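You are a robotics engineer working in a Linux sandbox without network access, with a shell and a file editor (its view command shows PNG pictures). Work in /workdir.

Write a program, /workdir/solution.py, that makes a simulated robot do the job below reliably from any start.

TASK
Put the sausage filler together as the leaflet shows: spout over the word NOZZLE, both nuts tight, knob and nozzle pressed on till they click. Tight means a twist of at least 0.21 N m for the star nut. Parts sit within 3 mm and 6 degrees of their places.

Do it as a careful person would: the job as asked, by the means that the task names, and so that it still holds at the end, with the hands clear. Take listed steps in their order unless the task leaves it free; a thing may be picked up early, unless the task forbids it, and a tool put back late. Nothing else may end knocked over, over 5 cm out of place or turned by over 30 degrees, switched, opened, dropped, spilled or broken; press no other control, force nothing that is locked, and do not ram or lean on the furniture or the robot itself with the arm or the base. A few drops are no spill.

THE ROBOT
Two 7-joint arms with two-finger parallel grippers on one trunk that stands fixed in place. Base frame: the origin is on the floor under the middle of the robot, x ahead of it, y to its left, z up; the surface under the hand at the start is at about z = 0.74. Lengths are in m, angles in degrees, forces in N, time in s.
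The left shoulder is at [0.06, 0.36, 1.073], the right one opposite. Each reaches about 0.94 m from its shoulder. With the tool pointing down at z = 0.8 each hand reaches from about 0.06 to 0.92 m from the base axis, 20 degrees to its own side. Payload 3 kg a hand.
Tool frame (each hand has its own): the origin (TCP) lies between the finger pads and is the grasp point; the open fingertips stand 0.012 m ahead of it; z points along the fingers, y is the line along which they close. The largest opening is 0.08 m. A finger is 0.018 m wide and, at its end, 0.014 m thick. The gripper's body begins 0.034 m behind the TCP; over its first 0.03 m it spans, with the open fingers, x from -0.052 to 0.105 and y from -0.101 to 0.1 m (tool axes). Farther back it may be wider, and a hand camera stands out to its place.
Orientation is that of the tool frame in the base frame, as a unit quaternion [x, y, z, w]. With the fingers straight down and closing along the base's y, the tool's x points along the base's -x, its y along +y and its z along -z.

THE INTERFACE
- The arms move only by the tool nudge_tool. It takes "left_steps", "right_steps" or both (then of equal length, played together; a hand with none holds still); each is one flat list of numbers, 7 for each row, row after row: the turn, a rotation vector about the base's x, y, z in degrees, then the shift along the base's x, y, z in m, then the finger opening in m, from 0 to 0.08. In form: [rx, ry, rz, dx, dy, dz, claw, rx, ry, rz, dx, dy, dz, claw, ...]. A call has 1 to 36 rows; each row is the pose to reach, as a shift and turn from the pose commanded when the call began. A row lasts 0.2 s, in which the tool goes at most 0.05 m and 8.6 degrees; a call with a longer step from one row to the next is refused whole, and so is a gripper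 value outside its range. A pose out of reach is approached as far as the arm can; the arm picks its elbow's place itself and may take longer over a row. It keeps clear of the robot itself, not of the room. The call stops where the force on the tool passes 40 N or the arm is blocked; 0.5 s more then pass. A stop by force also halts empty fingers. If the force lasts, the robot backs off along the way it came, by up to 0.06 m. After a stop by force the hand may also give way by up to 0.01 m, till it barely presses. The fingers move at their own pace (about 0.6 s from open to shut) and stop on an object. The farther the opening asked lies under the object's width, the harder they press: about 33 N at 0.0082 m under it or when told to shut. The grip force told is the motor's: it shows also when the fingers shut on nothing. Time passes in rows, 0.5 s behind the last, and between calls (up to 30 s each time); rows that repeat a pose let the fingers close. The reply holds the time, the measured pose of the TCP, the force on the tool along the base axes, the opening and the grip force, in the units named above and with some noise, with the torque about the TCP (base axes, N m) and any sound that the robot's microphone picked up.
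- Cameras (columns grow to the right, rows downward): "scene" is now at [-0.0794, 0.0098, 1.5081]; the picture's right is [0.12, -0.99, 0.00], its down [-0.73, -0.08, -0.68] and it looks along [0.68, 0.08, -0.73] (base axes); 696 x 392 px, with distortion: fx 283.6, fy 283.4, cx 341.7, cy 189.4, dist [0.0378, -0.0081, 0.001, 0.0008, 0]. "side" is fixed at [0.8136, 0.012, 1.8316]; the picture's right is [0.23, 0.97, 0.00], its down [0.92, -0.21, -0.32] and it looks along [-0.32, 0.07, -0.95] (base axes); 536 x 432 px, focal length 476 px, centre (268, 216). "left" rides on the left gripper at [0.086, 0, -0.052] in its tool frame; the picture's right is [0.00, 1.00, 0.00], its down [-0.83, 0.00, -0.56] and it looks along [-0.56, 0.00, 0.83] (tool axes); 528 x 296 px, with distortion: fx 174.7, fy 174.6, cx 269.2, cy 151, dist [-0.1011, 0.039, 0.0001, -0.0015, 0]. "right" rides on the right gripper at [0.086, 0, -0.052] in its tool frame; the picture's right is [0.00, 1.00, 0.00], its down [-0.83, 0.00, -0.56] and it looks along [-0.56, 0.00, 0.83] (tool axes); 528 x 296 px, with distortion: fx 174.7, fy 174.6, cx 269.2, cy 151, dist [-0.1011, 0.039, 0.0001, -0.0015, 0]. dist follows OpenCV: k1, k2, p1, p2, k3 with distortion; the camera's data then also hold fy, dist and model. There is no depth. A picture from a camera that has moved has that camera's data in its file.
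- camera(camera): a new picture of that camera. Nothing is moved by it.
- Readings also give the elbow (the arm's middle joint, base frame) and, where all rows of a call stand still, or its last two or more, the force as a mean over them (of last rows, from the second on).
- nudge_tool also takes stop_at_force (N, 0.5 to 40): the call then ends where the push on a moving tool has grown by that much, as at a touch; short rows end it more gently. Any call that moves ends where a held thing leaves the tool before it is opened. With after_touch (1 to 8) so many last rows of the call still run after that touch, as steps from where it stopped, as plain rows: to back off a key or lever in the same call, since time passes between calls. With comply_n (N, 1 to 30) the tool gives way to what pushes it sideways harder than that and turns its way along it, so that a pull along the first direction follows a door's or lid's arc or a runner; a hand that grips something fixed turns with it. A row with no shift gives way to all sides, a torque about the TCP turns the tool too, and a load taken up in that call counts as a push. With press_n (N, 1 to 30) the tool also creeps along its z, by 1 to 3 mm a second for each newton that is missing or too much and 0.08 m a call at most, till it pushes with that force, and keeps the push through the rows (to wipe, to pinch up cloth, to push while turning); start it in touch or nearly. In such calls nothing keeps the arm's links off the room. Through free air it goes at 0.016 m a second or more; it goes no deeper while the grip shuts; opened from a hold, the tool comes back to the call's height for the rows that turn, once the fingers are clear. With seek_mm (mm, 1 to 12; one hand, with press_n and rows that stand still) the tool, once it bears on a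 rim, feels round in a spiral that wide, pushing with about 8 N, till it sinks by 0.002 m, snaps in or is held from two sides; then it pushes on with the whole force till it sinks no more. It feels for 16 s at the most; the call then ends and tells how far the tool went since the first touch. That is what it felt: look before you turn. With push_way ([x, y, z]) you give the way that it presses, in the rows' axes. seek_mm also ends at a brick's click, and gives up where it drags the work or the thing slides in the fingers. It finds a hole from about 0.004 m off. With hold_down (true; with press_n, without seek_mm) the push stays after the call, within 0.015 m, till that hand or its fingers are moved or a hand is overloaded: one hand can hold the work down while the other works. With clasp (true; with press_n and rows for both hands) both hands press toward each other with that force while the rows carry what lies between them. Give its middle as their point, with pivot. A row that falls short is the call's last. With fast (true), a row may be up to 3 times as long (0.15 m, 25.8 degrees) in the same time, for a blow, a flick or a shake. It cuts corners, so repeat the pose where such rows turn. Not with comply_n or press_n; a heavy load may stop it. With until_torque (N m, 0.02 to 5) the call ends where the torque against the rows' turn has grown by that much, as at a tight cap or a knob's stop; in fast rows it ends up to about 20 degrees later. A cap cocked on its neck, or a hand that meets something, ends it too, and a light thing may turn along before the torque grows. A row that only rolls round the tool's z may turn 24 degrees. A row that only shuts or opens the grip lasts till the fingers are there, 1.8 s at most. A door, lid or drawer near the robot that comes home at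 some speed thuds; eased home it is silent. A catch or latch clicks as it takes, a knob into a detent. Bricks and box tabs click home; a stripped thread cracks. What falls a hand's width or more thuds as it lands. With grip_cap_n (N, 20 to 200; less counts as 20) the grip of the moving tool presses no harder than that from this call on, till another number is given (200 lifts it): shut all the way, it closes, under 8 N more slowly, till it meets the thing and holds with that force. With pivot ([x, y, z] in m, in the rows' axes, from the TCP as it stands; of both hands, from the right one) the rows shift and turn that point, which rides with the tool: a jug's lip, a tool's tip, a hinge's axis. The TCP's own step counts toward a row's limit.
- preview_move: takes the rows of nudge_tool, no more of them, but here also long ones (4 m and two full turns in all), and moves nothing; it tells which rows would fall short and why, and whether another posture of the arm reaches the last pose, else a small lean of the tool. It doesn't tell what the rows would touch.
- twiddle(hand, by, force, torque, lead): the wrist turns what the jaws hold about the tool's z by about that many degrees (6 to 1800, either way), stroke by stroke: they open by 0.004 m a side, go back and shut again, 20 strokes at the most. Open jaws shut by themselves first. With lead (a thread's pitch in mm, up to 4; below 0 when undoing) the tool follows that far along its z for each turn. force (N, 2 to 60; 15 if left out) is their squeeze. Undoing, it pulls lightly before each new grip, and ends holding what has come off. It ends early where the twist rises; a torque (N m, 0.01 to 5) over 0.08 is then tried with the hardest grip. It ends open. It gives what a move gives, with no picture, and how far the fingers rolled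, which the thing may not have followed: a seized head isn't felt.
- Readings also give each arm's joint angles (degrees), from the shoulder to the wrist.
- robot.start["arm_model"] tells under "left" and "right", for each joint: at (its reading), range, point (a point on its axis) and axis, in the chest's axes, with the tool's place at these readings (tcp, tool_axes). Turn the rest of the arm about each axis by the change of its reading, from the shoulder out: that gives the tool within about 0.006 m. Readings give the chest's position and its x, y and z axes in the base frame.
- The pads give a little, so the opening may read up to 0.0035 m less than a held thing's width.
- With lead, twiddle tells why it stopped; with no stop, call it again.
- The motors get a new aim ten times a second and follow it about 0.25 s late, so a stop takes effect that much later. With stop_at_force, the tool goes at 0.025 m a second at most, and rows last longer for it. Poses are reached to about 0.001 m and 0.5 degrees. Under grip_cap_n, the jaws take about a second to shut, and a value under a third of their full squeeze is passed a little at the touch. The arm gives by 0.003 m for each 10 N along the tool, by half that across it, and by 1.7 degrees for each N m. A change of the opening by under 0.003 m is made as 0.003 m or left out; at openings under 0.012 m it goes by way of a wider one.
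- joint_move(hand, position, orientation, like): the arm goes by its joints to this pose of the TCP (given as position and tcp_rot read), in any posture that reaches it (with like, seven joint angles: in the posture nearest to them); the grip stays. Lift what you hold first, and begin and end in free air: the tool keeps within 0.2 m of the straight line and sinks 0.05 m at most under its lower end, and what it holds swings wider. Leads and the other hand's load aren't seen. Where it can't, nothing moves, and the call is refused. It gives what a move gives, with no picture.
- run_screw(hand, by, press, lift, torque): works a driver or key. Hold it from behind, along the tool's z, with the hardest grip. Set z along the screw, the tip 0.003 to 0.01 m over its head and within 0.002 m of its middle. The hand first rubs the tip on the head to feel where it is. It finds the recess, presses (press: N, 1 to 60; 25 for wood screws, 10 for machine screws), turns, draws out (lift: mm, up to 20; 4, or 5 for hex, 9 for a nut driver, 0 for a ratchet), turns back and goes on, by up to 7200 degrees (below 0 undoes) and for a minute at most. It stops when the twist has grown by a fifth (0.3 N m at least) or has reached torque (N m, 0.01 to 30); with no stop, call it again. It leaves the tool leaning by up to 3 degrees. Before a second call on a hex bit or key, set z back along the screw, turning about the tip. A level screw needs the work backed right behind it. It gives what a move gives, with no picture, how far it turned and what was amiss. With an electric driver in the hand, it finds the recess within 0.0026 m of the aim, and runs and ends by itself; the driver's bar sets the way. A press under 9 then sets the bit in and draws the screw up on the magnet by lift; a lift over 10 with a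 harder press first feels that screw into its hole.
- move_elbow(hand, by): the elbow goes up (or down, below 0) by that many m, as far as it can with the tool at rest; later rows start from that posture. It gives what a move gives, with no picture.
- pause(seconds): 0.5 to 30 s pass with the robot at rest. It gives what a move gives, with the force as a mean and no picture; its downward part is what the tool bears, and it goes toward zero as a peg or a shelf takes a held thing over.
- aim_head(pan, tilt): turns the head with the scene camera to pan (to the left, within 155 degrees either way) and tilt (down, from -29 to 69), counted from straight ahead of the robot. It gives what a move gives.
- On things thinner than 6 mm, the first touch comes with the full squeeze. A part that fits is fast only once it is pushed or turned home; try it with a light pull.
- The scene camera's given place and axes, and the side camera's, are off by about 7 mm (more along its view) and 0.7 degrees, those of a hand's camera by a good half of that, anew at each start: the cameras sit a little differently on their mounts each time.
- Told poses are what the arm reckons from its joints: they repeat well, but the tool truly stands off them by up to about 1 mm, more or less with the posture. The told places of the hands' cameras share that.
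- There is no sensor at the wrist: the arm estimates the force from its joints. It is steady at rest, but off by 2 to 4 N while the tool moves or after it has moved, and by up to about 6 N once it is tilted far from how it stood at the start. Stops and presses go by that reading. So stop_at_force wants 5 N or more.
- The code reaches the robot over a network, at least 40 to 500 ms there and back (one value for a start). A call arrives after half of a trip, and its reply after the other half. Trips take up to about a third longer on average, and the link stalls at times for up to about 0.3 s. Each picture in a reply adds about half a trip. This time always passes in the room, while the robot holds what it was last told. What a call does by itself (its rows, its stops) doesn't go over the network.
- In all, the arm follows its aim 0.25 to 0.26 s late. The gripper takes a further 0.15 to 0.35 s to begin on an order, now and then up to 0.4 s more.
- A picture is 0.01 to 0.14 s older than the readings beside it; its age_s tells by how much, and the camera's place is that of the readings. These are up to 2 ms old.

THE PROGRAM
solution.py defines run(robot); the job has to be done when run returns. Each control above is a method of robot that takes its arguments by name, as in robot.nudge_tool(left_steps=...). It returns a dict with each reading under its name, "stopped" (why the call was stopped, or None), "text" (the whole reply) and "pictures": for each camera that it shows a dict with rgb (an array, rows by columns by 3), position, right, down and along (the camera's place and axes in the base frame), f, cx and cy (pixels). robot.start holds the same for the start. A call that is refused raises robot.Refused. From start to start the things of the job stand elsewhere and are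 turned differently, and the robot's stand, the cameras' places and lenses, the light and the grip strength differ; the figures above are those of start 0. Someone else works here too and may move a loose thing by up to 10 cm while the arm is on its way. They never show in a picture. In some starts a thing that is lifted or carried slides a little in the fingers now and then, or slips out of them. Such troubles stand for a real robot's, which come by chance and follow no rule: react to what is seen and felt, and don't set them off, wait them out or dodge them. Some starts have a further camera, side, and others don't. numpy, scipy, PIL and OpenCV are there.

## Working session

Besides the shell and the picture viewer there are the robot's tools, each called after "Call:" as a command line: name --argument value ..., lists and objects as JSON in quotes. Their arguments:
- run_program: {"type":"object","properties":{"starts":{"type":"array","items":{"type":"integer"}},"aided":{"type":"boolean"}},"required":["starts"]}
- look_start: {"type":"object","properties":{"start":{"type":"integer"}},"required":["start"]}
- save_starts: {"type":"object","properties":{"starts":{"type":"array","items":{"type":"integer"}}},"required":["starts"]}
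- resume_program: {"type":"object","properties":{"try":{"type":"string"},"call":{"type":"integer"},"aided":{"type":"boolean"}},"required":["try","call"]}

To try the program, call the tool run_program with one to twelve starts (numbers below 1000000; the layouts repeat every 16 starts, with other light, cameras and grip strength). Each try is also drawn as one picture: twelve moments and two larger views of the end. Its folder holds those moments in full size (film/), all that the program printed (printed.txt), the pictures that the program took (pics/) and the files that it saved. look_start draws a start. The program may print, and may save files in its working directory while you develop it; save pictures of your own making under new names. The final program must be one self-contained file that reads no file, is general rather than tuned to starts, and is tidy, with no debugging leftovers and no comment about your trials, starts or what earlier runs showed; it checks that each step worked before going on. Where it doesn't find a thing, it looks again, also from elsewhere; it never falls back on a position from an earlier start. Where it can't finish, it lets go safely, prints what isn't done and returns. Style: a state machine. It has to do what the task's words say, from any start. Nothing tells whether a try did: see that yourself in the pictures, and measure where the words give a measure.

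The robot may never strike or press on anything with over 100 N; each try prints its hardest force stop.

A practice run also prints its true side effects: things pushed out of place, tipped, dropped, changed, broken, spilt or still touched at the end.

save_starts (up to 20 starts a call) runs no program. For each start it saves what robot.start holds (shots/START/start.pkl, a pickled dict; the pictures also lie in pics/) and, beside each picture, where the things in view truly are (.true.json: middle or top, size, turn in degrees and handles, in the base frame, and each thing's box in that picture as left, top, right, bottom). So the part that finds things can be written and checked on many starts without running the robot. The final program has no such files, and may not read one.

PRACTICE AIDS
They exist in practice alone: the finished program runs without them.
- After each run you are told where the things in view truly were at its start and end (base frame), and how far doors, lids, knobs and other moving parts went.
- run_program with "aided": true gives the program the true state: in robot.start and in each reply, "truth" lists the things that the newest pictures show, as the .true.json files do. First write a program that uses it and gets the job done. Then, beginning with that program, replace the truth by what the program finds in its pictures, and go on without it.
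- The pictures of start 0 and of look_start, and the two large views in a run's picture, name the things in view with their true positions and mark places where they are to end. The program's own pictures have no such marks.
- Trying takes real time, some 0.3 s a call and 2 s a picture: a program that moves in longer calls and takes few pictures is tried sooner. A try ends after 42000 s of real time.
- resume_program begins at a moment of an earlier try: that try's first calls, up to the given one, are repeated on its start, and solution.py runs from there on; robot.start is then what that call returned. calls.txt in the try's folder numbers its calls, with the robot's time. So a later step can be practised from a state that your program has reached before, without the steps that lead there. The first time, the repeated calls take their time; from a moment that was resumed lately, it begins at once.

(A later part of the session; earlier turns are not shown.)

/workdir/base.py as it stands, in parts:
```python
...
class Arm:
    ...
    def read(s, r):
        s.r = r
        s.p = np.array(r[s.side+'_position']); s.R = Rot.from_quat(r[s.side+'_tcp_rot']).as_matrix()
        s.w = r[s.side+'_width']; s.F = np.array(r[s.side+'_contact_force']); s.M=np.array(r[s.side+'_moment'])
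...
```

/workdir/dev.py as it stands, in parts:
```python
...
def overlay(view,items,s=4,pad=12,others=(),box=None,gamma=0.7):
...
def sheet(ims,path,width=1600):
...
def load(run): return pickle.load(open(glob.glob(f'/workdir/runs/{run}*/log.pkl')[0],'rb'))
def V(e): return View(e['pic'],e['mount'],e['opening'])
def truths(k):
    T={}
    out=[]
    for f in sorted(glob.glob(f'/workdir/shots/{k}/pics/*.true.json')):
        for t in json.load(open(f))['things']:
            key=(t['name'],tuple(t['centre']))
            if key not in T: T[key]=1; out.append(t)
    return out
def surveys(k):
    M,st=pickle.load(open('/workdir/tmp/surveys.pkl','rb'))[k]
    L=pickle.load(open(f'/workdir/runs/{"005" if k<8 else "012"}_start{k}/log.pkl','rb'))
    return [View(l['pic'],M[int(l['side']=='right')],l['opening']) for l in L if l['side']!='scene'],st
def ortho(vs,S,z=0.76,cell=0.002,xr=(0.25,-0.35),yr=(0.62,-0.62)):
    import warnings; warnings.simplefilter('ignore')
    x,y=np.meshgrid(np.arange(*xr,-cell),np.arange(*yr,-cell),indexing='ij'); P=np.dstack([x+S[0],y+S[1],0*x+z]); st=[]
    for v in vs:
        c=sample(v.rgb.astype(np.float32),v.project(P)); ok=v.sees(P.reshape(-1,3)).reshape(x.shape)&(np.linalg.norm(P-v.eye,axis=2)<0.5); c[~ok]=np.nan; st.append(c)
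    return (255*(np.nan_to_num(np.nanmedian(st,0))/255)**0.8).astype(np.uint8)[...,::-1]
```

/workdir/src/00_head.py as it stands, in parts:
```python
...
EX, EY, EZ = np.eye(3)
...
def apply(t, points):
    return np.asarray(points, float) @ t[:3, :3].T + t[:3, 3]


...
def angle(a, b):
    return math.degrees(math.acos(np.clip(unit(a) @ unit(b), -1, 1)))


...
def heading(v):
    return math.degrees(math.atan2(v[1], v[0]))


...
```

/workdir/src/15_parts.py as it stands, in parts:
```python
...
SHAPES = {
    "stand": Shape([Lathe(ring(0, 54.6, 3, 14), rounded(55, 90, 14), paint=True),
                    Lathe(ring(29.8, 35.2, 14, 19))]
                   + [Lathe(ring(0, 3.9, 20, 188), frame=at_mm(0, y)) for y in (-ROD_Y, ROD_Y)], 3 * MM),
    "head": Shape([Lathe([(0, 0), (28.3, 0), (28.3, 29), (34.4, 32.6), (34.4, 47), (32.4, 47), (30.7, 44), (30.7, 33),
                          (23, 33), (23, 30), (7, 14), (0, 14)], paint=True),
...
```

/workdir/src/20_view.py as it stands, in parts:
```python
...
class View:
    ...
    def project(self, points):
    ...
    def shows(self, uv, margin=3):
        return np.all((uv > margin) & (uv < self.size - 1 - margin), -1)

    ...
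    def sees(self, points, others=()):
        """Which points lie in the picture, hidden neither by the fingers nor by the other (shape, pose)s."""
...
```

```bash
cd /workdir && cat dev.py t10.py t11.py; cat exp/m2.py exp/m4.py exp/m5.py
```

```text
import glob,pickle,sys,time,json
exec(''.join(open(f).read() for f in sorted(glob.glob('/workdir/src/[0-9]*.py'))))
np.set_printoptions(precision=4, suppress=True, linewidth=170)
def toolpose(r,side): return pose(r[side+'_position'],Rotation.from_quat(r[side+'_tcp_rot']).as_matrix())
def mnt(x): return pose(x[:3],Rotation.from_rotvec(x[3:]).as_matrix())
def overlay(view,items,s=4,pad=12,others=(),box=None,gamma=0.7):
    pts=[]
    for k,(sh,pl) in enumerate(items):
        p,uv,n,rim=outline_in(view,sh,pl,list(others)+[x for j,x in enumerate(items) if j!=k],500); pts.append(uv)
    al=np.vstack(pts) if pts else np.zeros((0,2))
    if box is None:
        if len(al)==0: return np.zeros((20,20,3),np.uint8)
        box=np.r_[np.maximum(al.min(0)-pad,0),np.minimum(al.max(0)+pad,view.size)].astype(int)
    x0,y0,x1,y1=box
    if s is None or s>20: s=min((s or 400)/max(x1-x0,y1-y0),8)
    im=(255*(view.rgb[y0:y1,x0:x1,::-1]/255.)**gamma).astype(np.uint8)
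    im=cv2.resize(im,None,fx=s,fy=s,interpolation=cv2.INTER_CUBIC)
    for u in al:
        q=np.round((u-[x0,y0]+0.5)*s-0.5).astype(int); cv2.rectangle(im,tuple(q),tuple(q+(1 if s>2.5 else 0)),(0,255,0),-1)
    return im[::-1,::-1].copy() if view.tool is not None else im
def sheet(ims,path,width=1600):
    rows=[];cur=[]
    for im in ims:
        if cur and sum(i.shape[1] for i in cur)+im.shape[1]>width: rows.append(cur);cur=[]
        cur.append(im)
    rows.append(cur); out=[]
    W=max(sum(i.shape[1] for i in r) for r in rows)
    for r in rows:
        h=max(i.shape[0] for i in r); a=np.hstack([cv2.copyMakeBorder(i,0,h-i.shape[0],0,0,0) for i in r]); out.append(cv2.copyMakeBorder(a,0,2,0,W-a.shape[1],0))
    cv2.imwrite(path,np.vstack(out))
def refine_profile(shape,obs,reach=2.0,sd=1.0):
    """obs: list of (view,pose,others). prints LS corrections of the profile vertices"""
    offs=np.cumsum([0]+[2*len(l.profile) for l in shape.lathes]); n=offs[-1]; H=np.eye(n)/sd**2; g=np.zeros(n); 
    for v,pl,others in obs:
        P,uv,nr,rim=outline_in(v,shape,pl,others,1500)
        if len(P)==0: continue
        m,tr=v.match(uv,nr,reach); w=tr/(1+(m/(0.5*reach))**2)*0.3
        slope=np.stack([np.sum((v.project(P+1e-4*e)-uv)*nr,1) for e in np.eye(3)],1)*1e4*MM
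        loc=apply(inverse(pl),P)
        for p,sl,mm,ww in zip(loc,slope@pl[:3,:3],m,w):
            best=None
            for li,l in enumerate(shape.lathes):
                q=apply(l.back,p); sc=l.scale[int((math.atan2(q[1],q[0])+np.pi)*360/np.pi)] if not l.round else 1
                rz_=np.array([flat(q)/sc,q[2]]); a=l.profile; b=np.roll(a,-1,0)
                s=np.clip(np.sum((rz_-a)*(b-a),1)/np.maximum(np.sum((b-a)**2,1),1e-12),0,1); d=np.linalg.norm(a+(b-a)*s[:,None]-rz_,axis=1); i=d.argmin()
                if best is None or d[i]<best[0]: best=(d[i],li,i,s[i],l.frame[:3,:3]@unit([q[0],q[1],0])*(1 if l.round else min(sc,1)),l.frame[:3,2])
            _,li,i,s,er,ez=best; J=np.zeros(n); k=len(shape.lathes[li].profile)
            for j,ws in ((i,1-s),((i+1)%k,s)): J[offs[li]+2*j]+=ws*sl@er; J[offs[li]+2*j+1]+=ws*sl@ez
            H+=ww*np.outer(J,J); g+=ww*J*mm
    d=np.linalg.solve(H,g); s=np.sqrt(np.diag(np.linalg.inv(H)))
    for li,l in enumerate(shape.lathes):
        dd=d[offs[li]:offs[li+1]].reshape(-1,2); ss=s[offs[li]:offs[li+1]].reshape(-1,2)
        print('   ',' '.join(f"({p[0]+e[0]:.1f}{'?' if q[0]>0.6*sd else ''},{p[1]+e[1]:.1f}{'?' if q[1]>0.6*sd else ''})" for p,e,q in zip(l.profile/MM,dd,ss)))
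def load(run): return pickle.load(open(glob.glob(f'/workdir/runs/{run}*/log.pkl')[0],'rb'))
def V(e): return View(e['pic'],e['mount'],e['opening'])
def truths(k):
    T={}
    out=[]
    for f in sorted(glob.glob(f'/workdir/shots/{k}/pics/*.true.json')):
        for t in json.load(open(f))['things']:
            key=(t['name'],tuple(t['centre']))
            if key not in T: T[key]=1; out.append(t)
    return out
def surveys(k):
    M,st=pickle.load(open('/workdir/tmp/surveys.pkl','rb'))[k]
    L=pickle.load(open(f'/workdir/runs/{"005" if k<8 else "012"}_start{k}/log.pkl','rb'))
    return [View(l['pic'],M[int(l['side']=='right')],l['opening']) for l in L if l['side']!='scene'],st
def ortho(vs,S,z=0.76,cell=0.002,xr=(0.25,-0.35),yr=(0.62,-0.62)):
    import warnings; warnings.simplefilter('ignore')
    x,y=np.meshgrid(np.arange(*xr,-cell),np.arange(*yr,-cell),indexing='ij'); P=np.dstack([x+S[0],y+S[1],0*x+z]); st=[]
    for v in vs:
        c=sample(v.rgb.astype(np.float32),v.project(P)); ok=v.sees(P.reshape(-1,3)).reshape(x.shape)&(np.linalg.norm(P-v.eye,axis=2)<0.5); c[~ok]=np.nan; st.append(c)
    return (255*(np.nan_to_num(np.nanmedian(st,0))/255)**0.8).astype(np.uint8)[...,::-1]
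exec(open('/workdir/dev.py').read())
ims=[]
for k in range(16):
    vs,st=surveys(k); T=truths(k); t0=time.time()
    b=[t for t in T if 'chopping' in t['name']][0]; lf=[t for t in T if 'leaflet' in t['name']]
    B=fit(SHAPES['board'],pose([*b['centre'][:2],st[2,3]]),vs,leeway([.01,.01,.002],[0.01,0.01,2]))
    o=f"{k} board {np.round((B[:3,3]-[*b['centre'][:2],0.752])*1e3,1)} {heading(B[:3,0]):.2f} {agreement(SHAPES['board'],B,vs):.2f}"
    g=B@at_mm(330,0,-12); near=[vs[i] for i in (3,4,5,9,10,11)]
    Lf=search(SHAPES['leaflet'],g,near[::2]+near[-1:],lattice((0.08,0.004),(0.12,0.006),(0,1)),range(-16,17,2),most=60)
    Lf=fit(SHAPES['leaflet'],Lf,near,leeway([.01,.01,.001],[0.1,0.1,2]))
    if lf: o+=f" leaf {np.round((Lf[:3,3]-[*lf[0]['centre'][:2],0.74])*1e3,1)} {heading(Lf[:3,0])-lf[0]['yaw']-90:.1f}"
    print(o,f"{agreement(SHAPES['leaflet'],Lf,near):.2f} {time.time()-t0:.1f}")
    if k in(0,4): 
        for i in(3,5): ims.append(overlay(vs[i],[(SHAPES['leaflet'],Lf),(SHAPES['board'],B)],s=1.4,box=(0,0,528,296)))
sheet(ims,'tmp/a.png',1500)
exec(open('/workdir/dev.py').read())
RESTS={"head":(0,),"ring":(0,),"barrel":(0,90),"plunger":(0,),"bar":(0,),"bush":(0,90),"nut":(0,60,90),"knob":(0,60),"nozzle":(95,)}
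res={}; stats={}; ims=[]
for k in range(16):
    vs,st=surveys(k); T=truths(k); b=[t for t in T if 'chopping' in t['name']][0]; B=pose([*b['centre'][:2],st[2,3]])
    pts=apply(B,lattice((0.14,0.02),(0.4,0.02),(0,1)))
    for g in (vs[:6],vs[6:]):
        grey=np.median(np.vstack([v.tones(pts[v.sees(pts)]) for v in g]),0)
        for v in g: v.grey=grey
    res[k]=[]
    for t in T:
        kind=t['name'].split()[-1]
        if kind not in RESTS: continue
        sh=SHAPES[kind]; c=np.array(t['centre'])+[0,0,st[2,3]-0.752]; near=sorted(vs,key=lambda v:np.linalg.norm(v.eye-c))[:5]
        tilt=0 if kind=='head' else t['tilt']; best=(-1,None)
        for hd in ([0] if kind=='head' else [0] if kind=='bar' else range(0,72,12) if tilt<3 and kind=='nut' else [0] if tilt<3 else range(0,360,15)):
            R=turn(EZ,hd)@turn(EY,tilt)@turn(EZ,180 if kind=='nut' else 0); g=pose(c-R@sh.middle,R)
            p=fit(sh,g,near,leeway(.0015,[2,2,6]),[(SHAPES['stand'],st)],reaches=(3,2,1.5),most=100); a=agreement(sh,p,near,[(SHAPES['stand'],st)])
            if a>best[0]: best=(a,p)
        a,p=best; res[k].append((kind,p,a)); to=[]
        for v in near:
            P=apply(p,sh.painted[:,:3]); N=sh.painted[:,3:]@p[:3,:3].T; ok=(np.sum(N*unit(v.eye-P),1)>0.3)&v.sees(P,[(sh,p),(SHAPES['stand'],st)])
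            if ok.sum()>3: to.append(np.median(v.tones(P[ok]),0))
        stats.setdefault(kind,[]).append([*np.median(to,0),a])
        if tilt>3 and kind!='nozzle': ims.append(overlay(near[0],[(sh,p)],s=200)); ims.append(overlay(near[2],[(sh,p)],s=200)); print(k,kind,tilt,round(angle(p[:3,2],EZ)),round(a,2),round((apply(p,sh.cloud)[:,2].min()-st[2,3])*1e3,1))
    for name,P in (('table',apply(B,[[0.2,0.35,-0.012],[0.2,-0.35,-0.012],[0,0.5,-0.012],[0,-0.5,-0.012]])),): stats.setdefault(name,[]).append([*np.median(np.vstack([v.tones(P[v.sees(P)]) for v in vs]),0),0])
for kind,s in stats.items(): s=np.array(s); print(kind,s.mean(0).round(2),s.std(0).round(2),s.min(0).round(2),s.max(0).round(2))
pickle.dump(res,open('tmp/trueposes.pkl','wb')); sheet(ims,'tmp/a.png',1400)
def tup(rig,name):
    rig.call('camera',camera='scene'); note('TRUTH',name,[(t['centre'],t['yaw'],t['tilt']) for t in truth(rig,name)])
def still(A,**o): return A.play([A.pose]*10,**o)
def main(robot):
    rig=Rig(robot); L,R=rig.arms; st,views=survey(rig); S=st[:3,3]
    def T(goal,h,yaw):
        t=goal@inverse(h); return turned(t,turn(EZ,yaw-(heading(t[:3,1])-90)),goal[:3,3])
    h=pick(rig,L,'head',seed(rig,'head'),lambda p:pose(apply(p,[-0.0325,0,0.048]),attitude(-90)),0.024,views)
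    goal=shifted(st,[0,0,0.016]); t=goal@inverse(h); over(L,t,1.02); precise(L,shifted(t,[0,0,0.02]))
    h=held(L,'head',h); st=refit(L,'stand',st,[('head',L.pose@h)]); goal=shifted(st,[0,0,0.016]); t=goal@inverse(h)
    precise(L,shifted(t,[0,0,0.008])); lower(L,t); L.grip(0.02); L.shift([0,0,0.04]); head=refit(L,'head',goal,[]); L.shift([0,0,0.12]); tup(rig,'head')
    h=pick(rig,L,'ring',seed(rig,'ring'),lambda p:pose(p[:3,3]+[-0.0265,0,0.0145],attitude(-90)),0.024,views)
    goal=shifted(head,[0,0,0.047]); t=T(goal,h,-90); over(L,t,1.02); precise(L,shifted(t,[0,0,0.015]))
    h=held(L,'ring',h); head=refit(L,'head',head,[('ring',L.pose@h)]); goal=shifted(head,[0,0,0.047]); t=T(goal,h,-90)
    precise(L,shifted(t,[0,0,0.004])); lower(L,t,force=6); L.shift([0,0,0.001]); L.grip(0.02); L.shift([0,0,0.04]); refit(L,'ring',shifted(head,[0,0,0.033]),[('head',head)]); L.shift([0,0,0.12]); tup(rig,'ring')
    h=pick(rig,L,'barrel',seed(rig,'barrel'),lambda p:pose(p[:3,3]+[0,0,0.098],attitude(-90)),0.08,views)
    goal=shifted(head,[0,0,0.038]); t=T(goal,h,-90); over(L,t,1.07); precise(L,shifted(t,[0,0,0.025]))
    h=held(L,'barrel',h); refit(L,'head',head,[('barrel',L.pose@h)]); t=T(goal,h,-90)
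    precise(L,shifted(t,[0,0,0.012])); lower(L,t); still(L,press_n=15); L.grip(0.08); L.shift([0,0,0.05]); barrel=refit(L,'barrel',goal,[('head',head)]); tup(rig,'barrel')
    h=pick(rig,L,'plunger',seed(rig,'plunger'),lambda p:pose(p[:3,3]+[0,0,0.160],attitude(-90)),0.04,views)
    goal=shifted(barrel,[0,0,0.105]); t=T(goal,h,-90); over(L,t,1.12); precise(L,shifted(t,[0,0,0.015]))
    h=held(L,'plunger',h); barrel=refit(L,'barrel',barrel,[('plunger',L.pose@h)]); t=T(shifted(barrel,[0,0,0.105]),h,-90)
    precise(L,shifted(t,[0,0,0.004])); home=shifted(t,[0,0,-0.105])
    for f in (10,15,20,25):
        lower(L,home,force=f)
        if L.position[2]<home[2,3]+0.003: break
    still(L,press_n=12); held(L,'plunger',h); L.grip(0.04); L.shift([0,0,0.05]); pl=refit(L,'plunger',barrel,[('barrel',barrel)]); tup(rig,'plunger'); park(L)
    # bar
    h=pick(rig,R,'bar',seed(rig,'bar'),lambda p:pose(apply(p,[0,0.032,0.015]),attitude(90+heading(p[:3,0]))),0.06,views)
    goal=shifted(st,[0,0,0.188]); t=goal@inverse(h); over(R,t,1.03); precise(R,shifted(t,[0,0,0.04]))
    h=held(R,'bar',h); st=refit(R,'stand',st,[('bar',R.pose@h),('barrel',barrel),('head',head)]); t=shifted(st,[0,0,0.188])@inverse(h)
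    precise(R,shifted(t,[0,0,0.012])); h=held(R,'bar',h); st=refit(R,'stand',st,[('bar',R.pose@h),('barrel',barrel),('head',head)]); t=shifted(st,[0,0,0.188])@inverse(h)
    precise(R,shifted(t,[0,0,0.003])); s=lower(R,shifted(t,[0,0,-0.0285]),force=8)
    if R.position[2]>t[2,3]-0.01: still(R,press_n=8,seek_mm=4); lower(R,shifted(pose([*R.position[:2],t[2,3]],t[:3,:3]),[0,0,-0.0285]),force=8)
    held(R,'bar',h); R.grip(0.05); R.shift([0,0,0.07]); bar=refit(R,'bar',shifted(st,[0,0,0.1595]),[]); tup(rig,'bar')
    # bush
    h=pick(rig,R,'bush',seed(rig,'bush'),lambda p:pose(p[:3,3]+[0,0,0.0265],attitude(0)),0.045,views)
    goal=shifted(pl,[0,0,0.167]); t=T(goal,h,0); over(R,t,1.03); precise(R,shifted(t,[0,0,0.015]))
    h=held(R,'bush',h); pl=refit(R,'plunger',pl,[('bush',R.pose@h),('bar',bar),('barrel',barrel)]); t=T(shifted(pl,[0,0,0.167]),h,0)
    precise(R,shifted(t,[0,0,0.003])); lower(R,shifted(t,[0,0,-0.058]),force=8)
    if R.position[2]>t[2,3]-0.01: still(R,press_n=8,seek_mm=4); lower(R,shifted(pose([*R.position[:2],t[2,3]],t[:3,:3]),[0,0,-0.058]),force=8)
    still(R,press_n=20); held(R,'bush',h); R.grip(0.04); R.shift([0,0,0.06]); tup(rig,'bush')
    # nut
    h=pick(rig,R,'nut',seed(rig,'nut',1),lambda p:pose(p[:3,3]+[0,0,0.023],attitude(wrap(heading(p[:3,0])-90,36))),0.048,views)
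    goal=st@at_mm(0,-55,188); t=T(goal,h,0); over(R,t,1.03); precise(R,shifted(t,[0,0,0.012]))
    h=held(R,'nut',h); st=refit(R,'stand',st,[('nut',R.pose@h),('bar',bar),('barrel',barrel),('head',head)]); t=T(st@at_mm(0,-55,188),h,0)
    precise(R,shifted(t,[0,0,0.003])); lower(R,shifted(t,[0,0,-0.016]),force=6); held(R,'nut',h); tup(rig,'nut')
    for k in range(3):
        rig.call('twiddle',hand='right',by=360,lead=1.25,torque=0.3); tup(rig,'nut'); R.look()
M={'left': [0.0003541467665813208, -0.0035957295901345586, -0.0005501305466842106, -0.0031704602064134327, -0.0017647247533076466, -0.003135849122035069, 0.0011668784158095], 'right': [0.0002954966072286868, -0.0035279811969386047, 0.00648551895509295, 0.0032194017715001812, 0.0018585046824885717, 0.001414926886068409, -0.0007161193893449012]}
T0=[{'name': 'outlet head', 'centre': [0.599, 0.25, 0.775], 'size': [0.069, 0.047, 0.09], 'yaw': -90.0, 'tilt': 90, 'foot_top_z': [0.752, 0.799], 'box': [287, 170, 307, 195]}, {'name': 'sealing ring', 'centre': [0.445, 0.25, 0.762], 'size': [0.06, 0.06, 0.005], 'yaw': -90.0, 'tilt': 0, 'foot_top_z': [0.76, 0.765], 'box': [277, 212, 296, 227]}, {'name': 'filler barrel', 'centre': [0.562, 0.452, 0.804], 'size': [0.06, 0.06, 0.105], 'yaw': 8.0, 'tilt': 0, 'foot_top_z': [0.752, 0.857], 'box': [222, 163, 248, 196]}, {'name': 'plunger', 'centre': [0.673, 0.441, 0.835], 'size': [0.052, 0.052, 0.167], 'yaw': -85.0, 'tilt': 0, 'foot_top_z': [0.752, 0.919], 'box': [241, 133, 260, 174]}, {'name': 'cross bar', 'centre': [0.62, -0.25, 0.772], 'size': [0.14, 0.036, 0.012], 'yaw': -90.0, 'tilt': 0, 'foot_top_z': [0.766, 0.778], 'box': [419, 184, 461, 197]}, {'name': 'guide bush', 'centre': [0.455, 0.078, 0.762], 'size': [0.028, 0.028, 0.02], 'yaw': 57.0, 'tilt': 0, 'foot_top_z': [0.752, 0.772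], 'box': [336, 217, 344, 226]}, {'name': 'star nut', 'centre': [0.598, -0.121, 0.763], 'size': [0.032, 0.03, 0.022], 'yaw': -30.0, 'tilt': 0, 'foot_top_z': [0.752, 0.773], 'box': [397, 189, 406, 198]}, {'name': 'star nut', 'centre': [0.471, -0.075, 0.763], 'size': [0.032, 0.03, 0.022], 'yaw': -2.0, 'tilt': 0, 'foot_top_z': [0.752, 0.773], 'box': [383, 217, 394, 227]}, {'name': 'plunger knob', 'centre': [0.614, -0.391, 0.767], 'size': [0.044, 0.044, 0.03], 'yaw': 55.0, 'tilt': 0, 'foot_top_z': [0.752, 0.782], 'box': [476, 189, 490, 202]}, {'name': 'filling nozzle', 'centre': [0.445, -0.245, 0.763], 'size': [0.026, 0.026, 0.085], 'yaw': -27.0, 'tilt': 95, 'foot_top_z': [0.746, 0.78], 'box': [434, 223, 450, 247]}, {'name': 'filler stand', 'centre': [0.595, 0.03, 0.846], 'size': [0.18, 0.11, 0.188], 'yaw': -90.0, 'tilt': 0, 'foot_top_z': [0.752, 0.94], 'box': [332, 151, 384, 206]}, {'name': 'grey chopping board', 'centre': [0.535, 0.03, 0.753], 'size': [0.86, 0.32, 0.026], 'yaw': -90.0, 'tilt': 0, 'foot_top_z': [0.74, 0.766], 'box': [218, 166, 501, 263]}, {'name': 'leaflet', 'centre': [0.839, -0.001, 0.873], 'size': [0.42, 0.193, 0.265], 'yaw': -87.0, 'tilt': 0, 'foot_top_z': [0.74, 1.005], 'box': [317, 84, 435, 170]}]

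def tup(rig,name):
    rig.call('camera',camera='scene'); note('TRUTH',name,[(t['centre'],t['yaw'],t['tilt']) for t in truth(rig,name)])
def still(A,n=10,**o): return A.play([A.pose]*n,**o)
def T(goal,h,yaw):
    t=goal@inverse(h); return turned(t,turn(EZ,yaw-(heading(t[:3,1])-90)),goal[:3,3])
def main(robot):
    rig=Rig(robot); L,R=rig.arms; rig.robot.start['truth']=T0
    for A in rig.arms: A.mount=np.array(M[A.side]); A.look()
    st=pose([0.5953,0.0298,0.7516]); bar=st@at_mm(0,0,159.5); barrel=st@at_mm(0,0,54.5); head=st@at_mm(0,0,16); pl=barrel
    R.claw=0.047
    R.claw=R.opening; n1=R.pose; R.shift([0,0,0.07])
    h=pick(rig,R,'nut',seed(rig,'nut',0),lambda p:pose(p[:3,3]+[0,0,0.023],attitude(wrap(heading(p[:3,0])-90+72,36)+72)),0.048,[])
    goal=st@at_mm(0,55,188); t=T(goal,h,0); over(R,t,1.03); precise(R,shifted(t,[0,0,0.012]))
    h=held(R,'nut',h); st=refit(R,'stand',st,[('nut',R.pose@h),('bar',bar),('barrel',barrel),('head',head)]); t=T(st@at_mm(0,55,188),h,0)
    precise(R,shifted(t,[0,0,0.003])); lower(R,shifted(t,[0,0,-0.016]),force=6); held(R,'nut',h); tup(rig,'nut')
    def seen(y):
        v=R.look(); g=pose([*(st@at_mm(0,y))[:2,3],R.position[2]-0.023]); oth=[(SHAPES['bar'],bar)]
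        g=search(SHAPES['nut'],g,[v],lattice((0,1),(0,1),(0.004,0.001)),range(0,72,6),oth); p=fit(SHAPES['nut'],g,[v],leeway([.0005,.0005,.003],[1,1,5]),oth); note('nut seen',show(p),agreement(SHAPES['nut'],p,[v],oth)); LOG[-1]['items']=[('nut',p),('bar',bar)]
        refit(R,'bar',bar,[('nut',p),('bush',st@at_mm(0,0,161.5))])
    for k in range(5):
        r=rig.call('twiddle',hand='right',by=360,lead=1.25,torque=0.3); tup(rig,'nut'); seen(55)
    note([k for k in r if not k.startswith(('left','right'))])
    R.claw=R.opening; n2=R.pose; R.shift([0,0,0.05]); over(R,n1,1.0); precise(R,n1); seen(-55)
    for k in range(5):
        r=rig.call('twiddle',hand='right',by=360,lead=1.25,torque=0.3); tup(rig,'nut'); seen(-55)
        if r['stopped']: break
    tup(rig,'bar')
    R.claw=R.opening; n1=R.pose; R.shift([0,0,0.05]); over(R,n2,1.0); precise(R,n2)
    for k in range(3):
        r=rig.call('twiddle',hand='right',by=360,lead=1.25,torque=0.3); tup(rig,'nut'); seen(55)
        if r['stopped']: break
    tup(rig,'bar')
    R.claw=R.opening; R.shift([0,0,0.07])
    h=pick(rig,R,'knob',seed(rig,'knob',0),lambda p:pose(p[:3,3]+[0,0,0.022],attitude(0)),0.062,[])
    goal=shifted(pl,[0,0,0.167]); t=T(goal,h,0); over(R,t,1.04); precise(R,shifted(t,[0,0,0.015]))
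    h=held(R,'knob',h); pl=refit(R,'plunger',pl,[('knob',R.pose@h),('bar',bar),('barrel',barrel),('bush',st@at_mm(0,0,161.5))]); t=T(shifted(pl,[0,0,0.167]),h,0)
    precise(R,shifted(t,[0,0,0.001]))
    for f in (5,8,12,16,20): still(R,n=20,press_n=f)
    held(R,'knob',h); R.grip(0.06); R.shift([0,0,0.05]); tup(rig,'knob'); park(R)
M={'left': [0.0003541467665813208, -0.0035957295901345586, -0.0005501305466842106, -0.0031704602064134327, -0.0017647247533076466, -0.003135849122035069, 0.0011668784158095], 'right': [0.0002954966072286868, -0.0035279811969386047, 0.00648551895509295, 0.0032194017715001812, 0.0018585046824885717, 0.001414926886068409, -0.0007161193893449012]}
T0=[{'name': 'outlet head', 'centre': [0.599, 0.25, 0.775], 'size': [0.069, 0.047, 0.09], 'yaw': -90.0, 'tilt': 90, 'foot_top_z': [0.752, 0.799], 'box': [287, 170, 307, 195]}, {'name': 'sealing ring', 'centre': [0.445, 0.25, 0.762], 'size': [0.06, 0.06, 0.005], 'yaw': -90.0, 'tilt': 0, 'foot_top_z': [0.76, 0.765], 'box': [277, 212, 296, 227]}, {'name': 'filler barrel', 'centre': [0.562, 0.452, 0.804], 'size': [0.06, 0.06, 0.105], 'yaw': 8.0, 'tilt': 0, 'foot_top_z': [0.752, 0.857], 'box': [222, 163, 248, 196]}, {'name': 'plunger', 'centre': [0.673, 0.441, 0.835], 'size': [0.052, 0.052, 0.167], 'yaw': -85.0, 'tilt': 0, 'foot_top_z': [0.752, 0.919], 'box': [241, 133, 260, 174]}, {'name': 'cross bar', 'centre': [0.62, -0.25, 0.772], 'size': [0.14, 0.036, 0.012], 'yaw': -90.0, 'tilt': 0, 'foot_top_z': [0.766, 0.778], 'box': [419, 184, 461, 197]}, {'name': 'guide bush', 'centre': [0.455, 0.078, 0.762], 'size': [0.028, 0.028, 0.02], 'yaw': 57.0, 'tilt': 0, 'foot_top_z': [0.752, 0.772], 'box': [336, 217, 344, 226]}, {'name': 'star nut', 'centre': [0.598, -0.121, 0.763], 'size': [0.032, 0.03, 0.022], 'yaw': -30.0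, 'tilt': 0, 'foot_top_z': [0.752, 0.773], 'box': [397, 189, 406, 198]}, {'name': 'star nut', 'centre': [0.471, -0.075, 0.763], 'size': [0.032, 0.03, 0.022], 'yaw': -2.0, 'tilt': 0, 'foot_top_z': [0.752, 0.773], 'box': [383, 217, 394, 227]}, {'name': 'plunger knob', 'centre': [0.614, -0.391, 0.767], 'size': [0.044, 0.044, 0.03], 'yaw': 55.0, 'tilt': 0, 'foot_top_z': [0.752, 0.782], 'box': [476, 189, 490, 202]}, {'name': 'filling nozzle', 'centre': [0.445, -0.245, 0.763], 'size': [0.026, 0.026, 0.085], 'yaw': -27.0, 'tilt': 95, 'foot_top_z': [0.746, 0.78], 'box': [434, 223, 450, 247]}, {'name': 'filler stand', 'centre': [0.595, 0.03, 0.846], 'size': [0.18, 0.11, 0.188], 'yaw': -90.0, 'tilt': 0, 'foot_top_z': [0.752, 0.94], 'box': [332, 151, 384, 206]}, {'name': 'grey chopping board', 'centre': [0.535, 0.03, 0.753], 'size': [0.86, 0.32, 0.026], 'yaw': -90.0, 'tilt': 0, 'foot_top_z': [0.74, 0.766], 'box': [218, 166, 501, 263]}, {'name': 'leaflet', 'centre': [0.839, -0.001, 0.873], 'size': [0.42, 0.193, 0.265], 'yaw': -87.0, 'tilt': 0, 'foot_top_z': [0.74, 1.005], 'box': [317, 84, 435, 170]}]

def tup(rig,name):
    rig.call('camera',camera='scene'); note('TRUTH',name,[(t['centre'],t['yaw'],t['tilt']) for t in truth(rig,name)])
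def still(A,n=10,**o): return A.play([A.pose]*n,**o)
def T(goal,h,yaw):
    t=goal@inverse(h); return turned(t,turn(EZ,yaw-(heading(t[:3,1])-90)),goal[:3,3])
def main(robot):
    rig=Rig(robot); L,R=rig.arms; rig.robot.start['truth']=T0
    for A in rig.arms: A.mount=np.array(M[A.side]); A.look()
    st=pose([0.5953,0.0298,0.7516]); bar=st@at_mm(0,0,159.5); barrel=st@at_mm(0,0,54.5); head=st@at_mm(0,0,16); pl=barrel
    tup(rig,'nozzle'); t=truth(rig,'nozzle')[0]; note(t)
    sh=SHAPES['nozzle']; c=np.array(t['centre']); vs=[]
    for yaw in (0,60):
        R.move(looking_at(c,attitude(yaw,15),0.2),claw=0.08,rest=2); vs.append(R.look())
    best=None
    for hd in range(0,360,10):
        Rm=turn(EZ,hd)@turn(EY,95); g=pose(c-Rm@[0,0,0.0425],Rm); p=fit(sh,g,vs,leeway([.003,.003,.001],[2,2,6])); a=agreement(sh,p,vs)
        if best is None or a>best[0]: best=(a,p)
    p=best[1]; ax=p[:3,2]; note('nozzle',best[0],mm(p[:3,3]),ax)
    yaw=wrap(heading(ax)+180-45)+45
    Rm=attitude(yaw,-29); t=pose(apply(p,[0,0,0.024])-Rm[:,2]*0.004,Rm); note('yaw',yaw,R.slack(t))
    R.move(shifted(t,[0,0,0.08]),claw=0.044); precise(R,shifted(t,[0,0,0.02])); lower(R,t,extra=0,force=6); R.grip(0); h=inverse(R.pose)@p; R.shift([0,0,0.04],step=0.015,rest=2)
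    h=held(R,'nozzle',h)
    def goal(out):
        g=head@at_mm(-38-out,0,19); ax=h[:3,2]; side=unit(EY-ax*ax[1])
        Rt=np.array([-g[:3,0],g[:3,1],np.cross(-g[:3,0],g[:3,1])]).T@np.array([ax,side,np.cross(ax,side)])
        return pose(g[:3,3]-Rt@h[:3,3],Rt)
    t=goal(45); R.move(shifted(R.pose,[0,0,0.04]),shifted(t,[0,0,0.06]),t,rest=2); note('tilt',angle(t[:3,2],-EZ))
    for out in (45,24):
        precise(R,goal(out)); h=held(R,'nozzle',h); v=R.look(); oth=[(SHAPES['nozzle'],R.pose@h),(SHAPES['barrel'],barrel)]
        head2=fit(SHAPES['head'],head,[v],leeway([.0005,.002,.001],[0.1,0.1,3]),oth); note('head',show(head2),agreement(SHAPES['head'],head2,[v],oth)); head=head2; LOG[-1]['items']=[('head',head),('nozzle',R.pose@h)]
    precise(R,goal(20)); precise(R,goal(19)); way=[float(x) for x in head[:3,0]]
    s=R.move(goal(2),step=0.003,stop_at_force=6,rest=0); note('left',mm(R.position-goal(0)[:3,3])); tup(rig,'stand'); tup(rig,'nozzle')
    for f in (5,8,11,14,18,22,26):
        still(R,n=10,press_n=f,push_way=way); note('left',mm(R.position-goal(0)[:3,3])); tup(rig,'stand'); tup(rig,'nozzle')
        if R.position[0]>goal(-6)[0,3]: break
    held(R,'nozzle',h); R.grip(0.04); R.shift([-0.02,0,0.05]); park(R); tup(rig,'nozzle')
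```

View /workdir/start0/pics/000_scene.png

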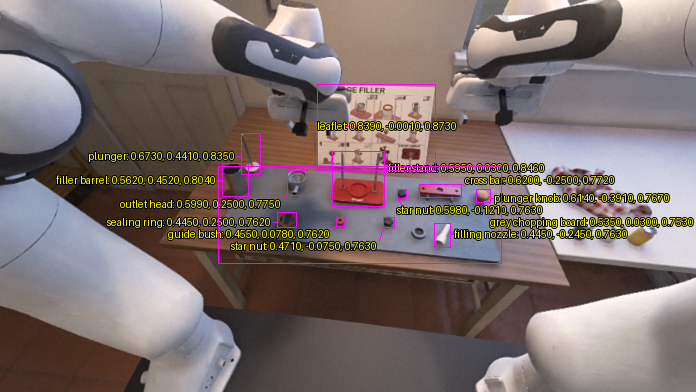

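View /workdir/start0/pics/000_side.png

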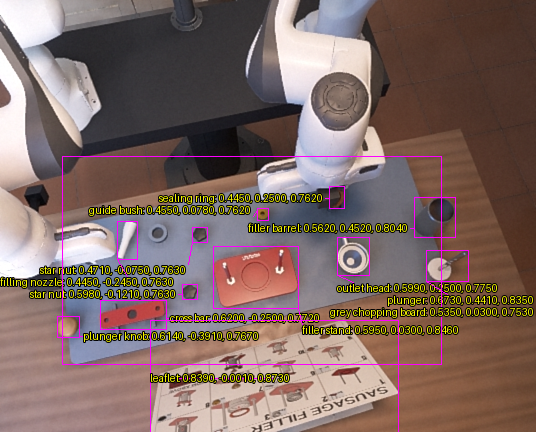

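```bash
cd /workdir && cat > t12.py <<'EOF'
exec(open('/workdir/dev.py').read())
TP=pickle.load(open('tmp/trueposes.pkl','rb')); ims=[]
for k in range(16):
    vs,st=surveys(k); S=st[:3,3]; T=truths(k); lf=[t for t in T if 'leaflet' in t['name']]
    o=f"{k} S({S[0]:.3f},{S[1]:.3f})"
    for kind,p,a in TP[k]:
        if kind in('head','ring','bar'): continue
        c=apply(p,SHAPES[kind].middle)-S; t=angle(p[:3,2],EZ)
        o+=f" {kind[:3]}({c[0]*1e3:.0f},{c[1]*1e3:.0f}"+(f" t{t:.0f} h{heading(p[:3,2]):.0f}" if t>3 else "")+")"
    if lf: o+=f" leaf({(lf[0]['centre'][0]-S[0])*1e3:.0f},{(lf[0]['centre'][1]-S[1])*1e3:.0f},{lf[0]['yaw']+90:.0f})"
    print(o)
    im=ortho(vs,S,cell=0.003,xr=(0.27,-0.3),yr=(0.6,-0.6)).copy(); cv2.putText(im,str(k),(3,14),0,0.5,(0,255,255),1); ims.append(im)
sheet(ims,'tmp/a.png',1610)
EOF
python3 t12.py
```

```text
0 S(0.595,0.029) bar(-33,423) plu(78,411) bus(-140,49) nut(2,-152) nut(-125,-105) kno(19,-421) noz(-150,-275 t94 h-27) leaf(244,-30,3)
1 S(0.645,0.030) bar(-182,57) plu(-161,292) bus(74,-147) nut(90,-246) nut(-114,-50) kno(-132,-406) noz(-125,-144 t94 h-34) leaf(259,4,-5)
2 S(0.495,-0.071) bar(-57,417) plu(-146,367) bus(115,-314 t90 h0) nut(-148,-143) nut(-85,-316) kno(37,-166) noz(-57,-181 t94 h-70) leaf(242,-36,-5)
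3 S(0.696,-0.020) bar(71,382) plu(-107,393) bus(-218,-194) nut(-182,-73) nut(-180,-404) kno(-115,-324) noz(-135,-13 t94 h15) leaf(269,-46,-5)
4 S(0.645,-0.020) bar(66,318) plu(-62,373) bus(-56,-275) nut(75,-246) nut(-73,-399) kno(-158,-7) noz(134,-44 t96 h98)
5 S(0.545,-0.070) bar(95,337) plu(-185,104) bus(70,-142) nut(-219,-132) nut(-232,-236 t61 h-177) kno(-68,-403) noz(-129,-229 t94 h15) leaf(273,19,-8)
6 S(0.644,0.131) bar(174,325 t92 h-179) plu(-169,82) bus(-141,-415) nut(82,-266) nut(-54,-447 t89 h-92) kno(-190,-90) noz(-103,-200 t95 h79)
7 S(0.644,0.030) bar(95,334) plu(-79,344) bus(-32,-366) nut(88,-163) nut(-119,-92) kno(-234,-322 t60 h-179) noz(-91,-447 t105 h-55) leaf(267,-43,1)
8 S(0.545,0.029) bar(-104,107) plu(-215,321) bus(-231,91 t5 h113) nut(-186,-305) nut(-45,-389) kno(82,-170) noz(-158,0 t94 h-26) leaf(279,14,10)
9 S(0.545,-0.020) bar(35,421) plu(-0,321) bus(-163,126) nut(-105,-281) nut(-24,-407) kno(-193,-145) noz(-58,-138 t95 h-106) leaf(254,8,-10)
10 S(0.495,0.131) bar(-11,410) plu(-135,122) bus(-27,-144) nut(-138,-429) nut(111,-340 t61 h-4) kno(-127,-352) noz(-55,-220 t95 h-136) leaf(269,-12,2)
11 S(0.495,0.030) bar(-73,356) plu(-178,388) bus(-233,-302 t5 h-131) nut(-93,-344) nut(-175,-109) kno(-18,-403) noz(159,-87 t95 h104) leaf(266,46,3)
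12 S(0.544,0.130) bar(-157,118) plu(62,393) bus(-178,-128) nut(97,-320) nut(-83,-214) kno(-46,-325) noz(81,-265 t95 h-126) leaf(249,12,-6)
13 S(0.646,0.030) bar(-135,511 t90 h-89) plu(97,294) bus(-202,-244) nut(-120,28) nut(76,-174) kno(-189,-135) noz(-180,60 t95 h-152) leaf(255,-60,-7)
14 S(0.594,0.029) bar(168,346 t91 h176) plu(-212,353) bus(66,-166) nut(-217,-15) nut(-120,-77) kno(-137,-10) noz(-144,131 t94 h-51)
15 S(0.544,0.030) bar(-219,335) plu(62,370) bus(-101,119) nut(-128,-253) nut(-230,-250 t11 h153) kno(-106,-16) noz(90,25 t96 h63) leaf(254,-50,4)
```

View /workdir/tmp/a.png

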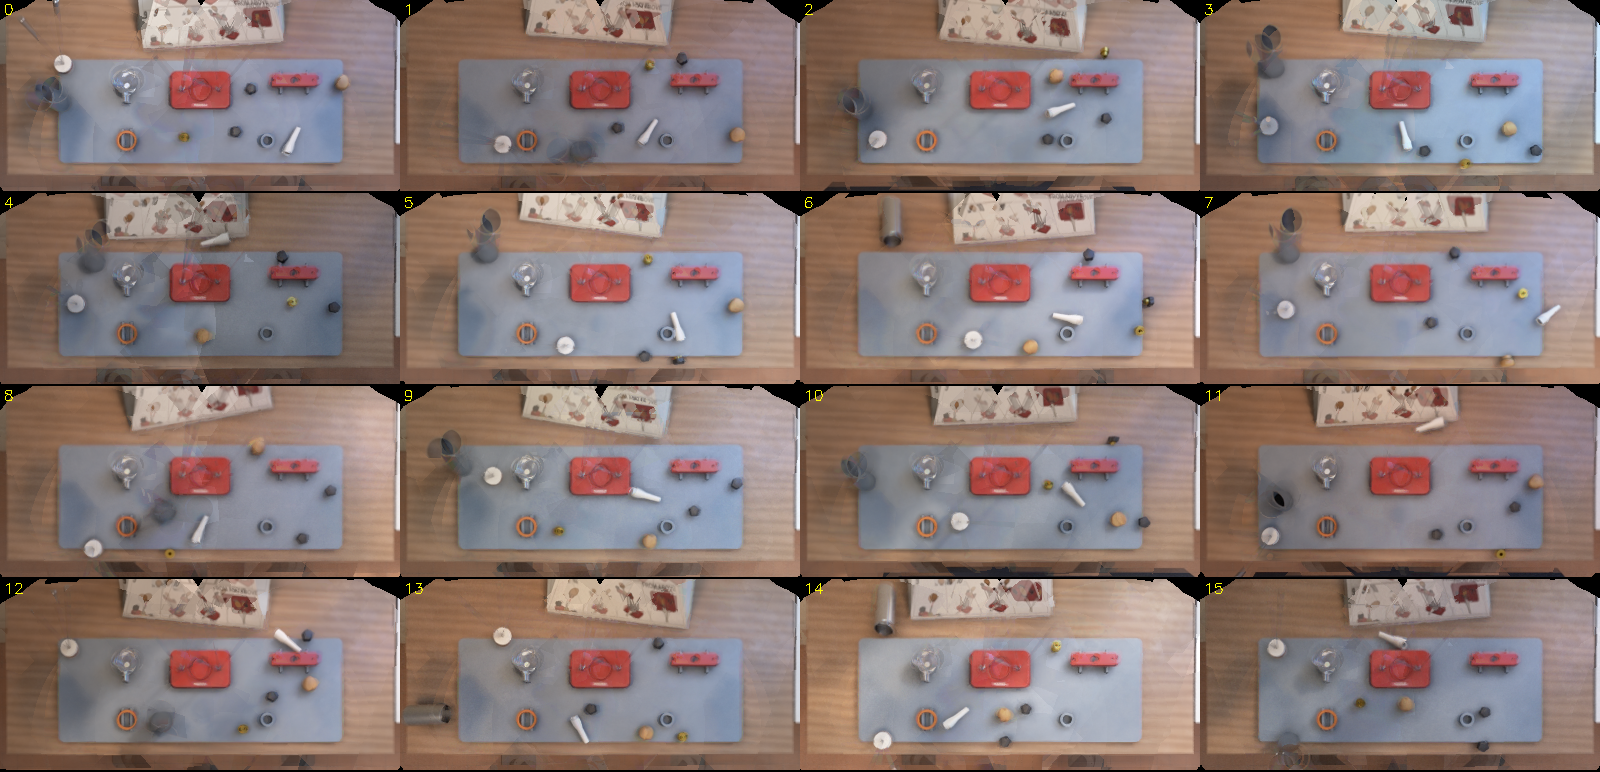

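```bash
cd /workdir && cat > t13.py <<'EOF'
exec(open('/workdir/dev.py').read())
L=load('008_start0')
for i,e in enumerate(L):
    if e['side']!='scene': print(i,e['tag'],e['side'],np.round(e['tool'][:3,3],3),end=' | ')
vs=[(i,V(e)) for i,e in enumerate(L) if e['side']!='scene']
ims=[]
for P in ([0.62,-0.25,0.76],[0.445,0.25,0.756]):
    P=np.array([P]); c=[(np.linalg.norm(v.eye-P),i,v) for i,v in vs if v.sees(P)[0] and v.shows(v.project(P),40)[0]]; c.sort(key=lambda x:x[0])
    for d,i,v in c[:4]:
        u=v.project(P)[0]; r=int(175*0.085/d); print(i,d)
        ims.append(overlay(v,[],s=380,box=np.r_[np.maximum(u-r,0),np.minimum(u+r,v.size)].astype(int)))
sheet(ims,'tmp/a.png',1540)
EOF
python3 t13.py
```

```text
0  left [0.54  0.372 1.001] | 1  left [0.589 0.366 0.998] | 2  left [0.504 0.348 0.999] | 3  left [0.606 0.126 1.001] | 4  left [0.484 0.112 0.983] | 5  left [0.475 0.152 1.014] | 6  right [ 0.539 -0.308  1.002] | 7  right [ 0.59  -0.301  0.999] | 8  right [ 0.504 -0.284  0.999] | 9  right [ 0.605 -0.061  1.001] | 10  right [ 0.485 -0.048  0.983] | 11  right [ 0.475 -0.088  1.014] | 12 pick head left [0.577 0.25  0.858] | 13 pick head left [0.577 0.25  0.839] | 14 held head left [0.563 0.029 0.837] | 15 held head left [0.564 0.029 0.836] | 16 held head left [0.564 0.031 0.854] | 18 pick ring left [0.419 0.249 0.832] | 19 pick ring left [0.419 0.249 0.812] | 20 held ring left [0.569 0.031 0.843] | 21 held ring left [0.569 0.032 0.843] | 22 held ring left [0.569 0.033 0.868] | 24 pick barrel left [0.562 0.451 0.908] | 25 pick barrel left [0.563 0.451 0.888] | 26 held barrel left [0.596 0.031 0.927] | 27 held barrel left [0.596 0.031 0.927] | 28 held barrel left [0.595 0.031 0.945] | 30 pick plunger left [0.674 0.441 0.971] | 31 pick plunger left [0.673 0.439 0.951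] | 32 held plunger left [0.595 0.03  1.085] | 33 held plunger left [0.595 0.031 1.085] | 34 held plunger left [0.596 0.031 0.966] | 35 held plunger left [0.594 0.032 1.009] | 37 pick bar right [ 0.62  -0.22   0.839] | 38 pick bar right [ 0.62  -0.22   0.819] | 39 held bar right [0.596 0.063 0.994] | 40 held bar right [0.596 0.063 0.994] | 41 held bar right [0.595 0.062 0.966] | 42 held bar right [0.595 0.063 0.966] | 43 held bar right [0.596 0.061 0.925] | 44 held bar right [0.595 0.061 0.993] | 46 pick bush right [0.455 0.077 0.837] | 47 pick bush right [0.456 0.077 0.817] | 48 held bush right [0.595 0.03  1.013] | 49 held bush right [0.595 0.031 1.013] | 50 held bush right [0.596 0.03  0.939] | 52 pick nut right [ 0.47  -0.076  0.832] | 53 pick nut right [ 0.471 -0.076  0.813] | 54 held nut right [ 0.595 -0.025  0.975] | 55 held nut right [ 0.595 -0.025  0.974] | 56 held nut right [ 0.595 -0.027  0.952] | 59 held nut right [ 0.594 -0.027  0.952] | 61 held nut right [ 0.594 -0.027  0.95 ] | 63 held nut right [ 0.595 -0.027  0.949] | 38 0.11724113693351465
37 0.13568056707875328
7 0.3217585119309201
61 0.34370757251976763
19 0.14105303454570078
18 0.1567447226970514
13 0.2084007410762147
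12 0.22174183420605215
```

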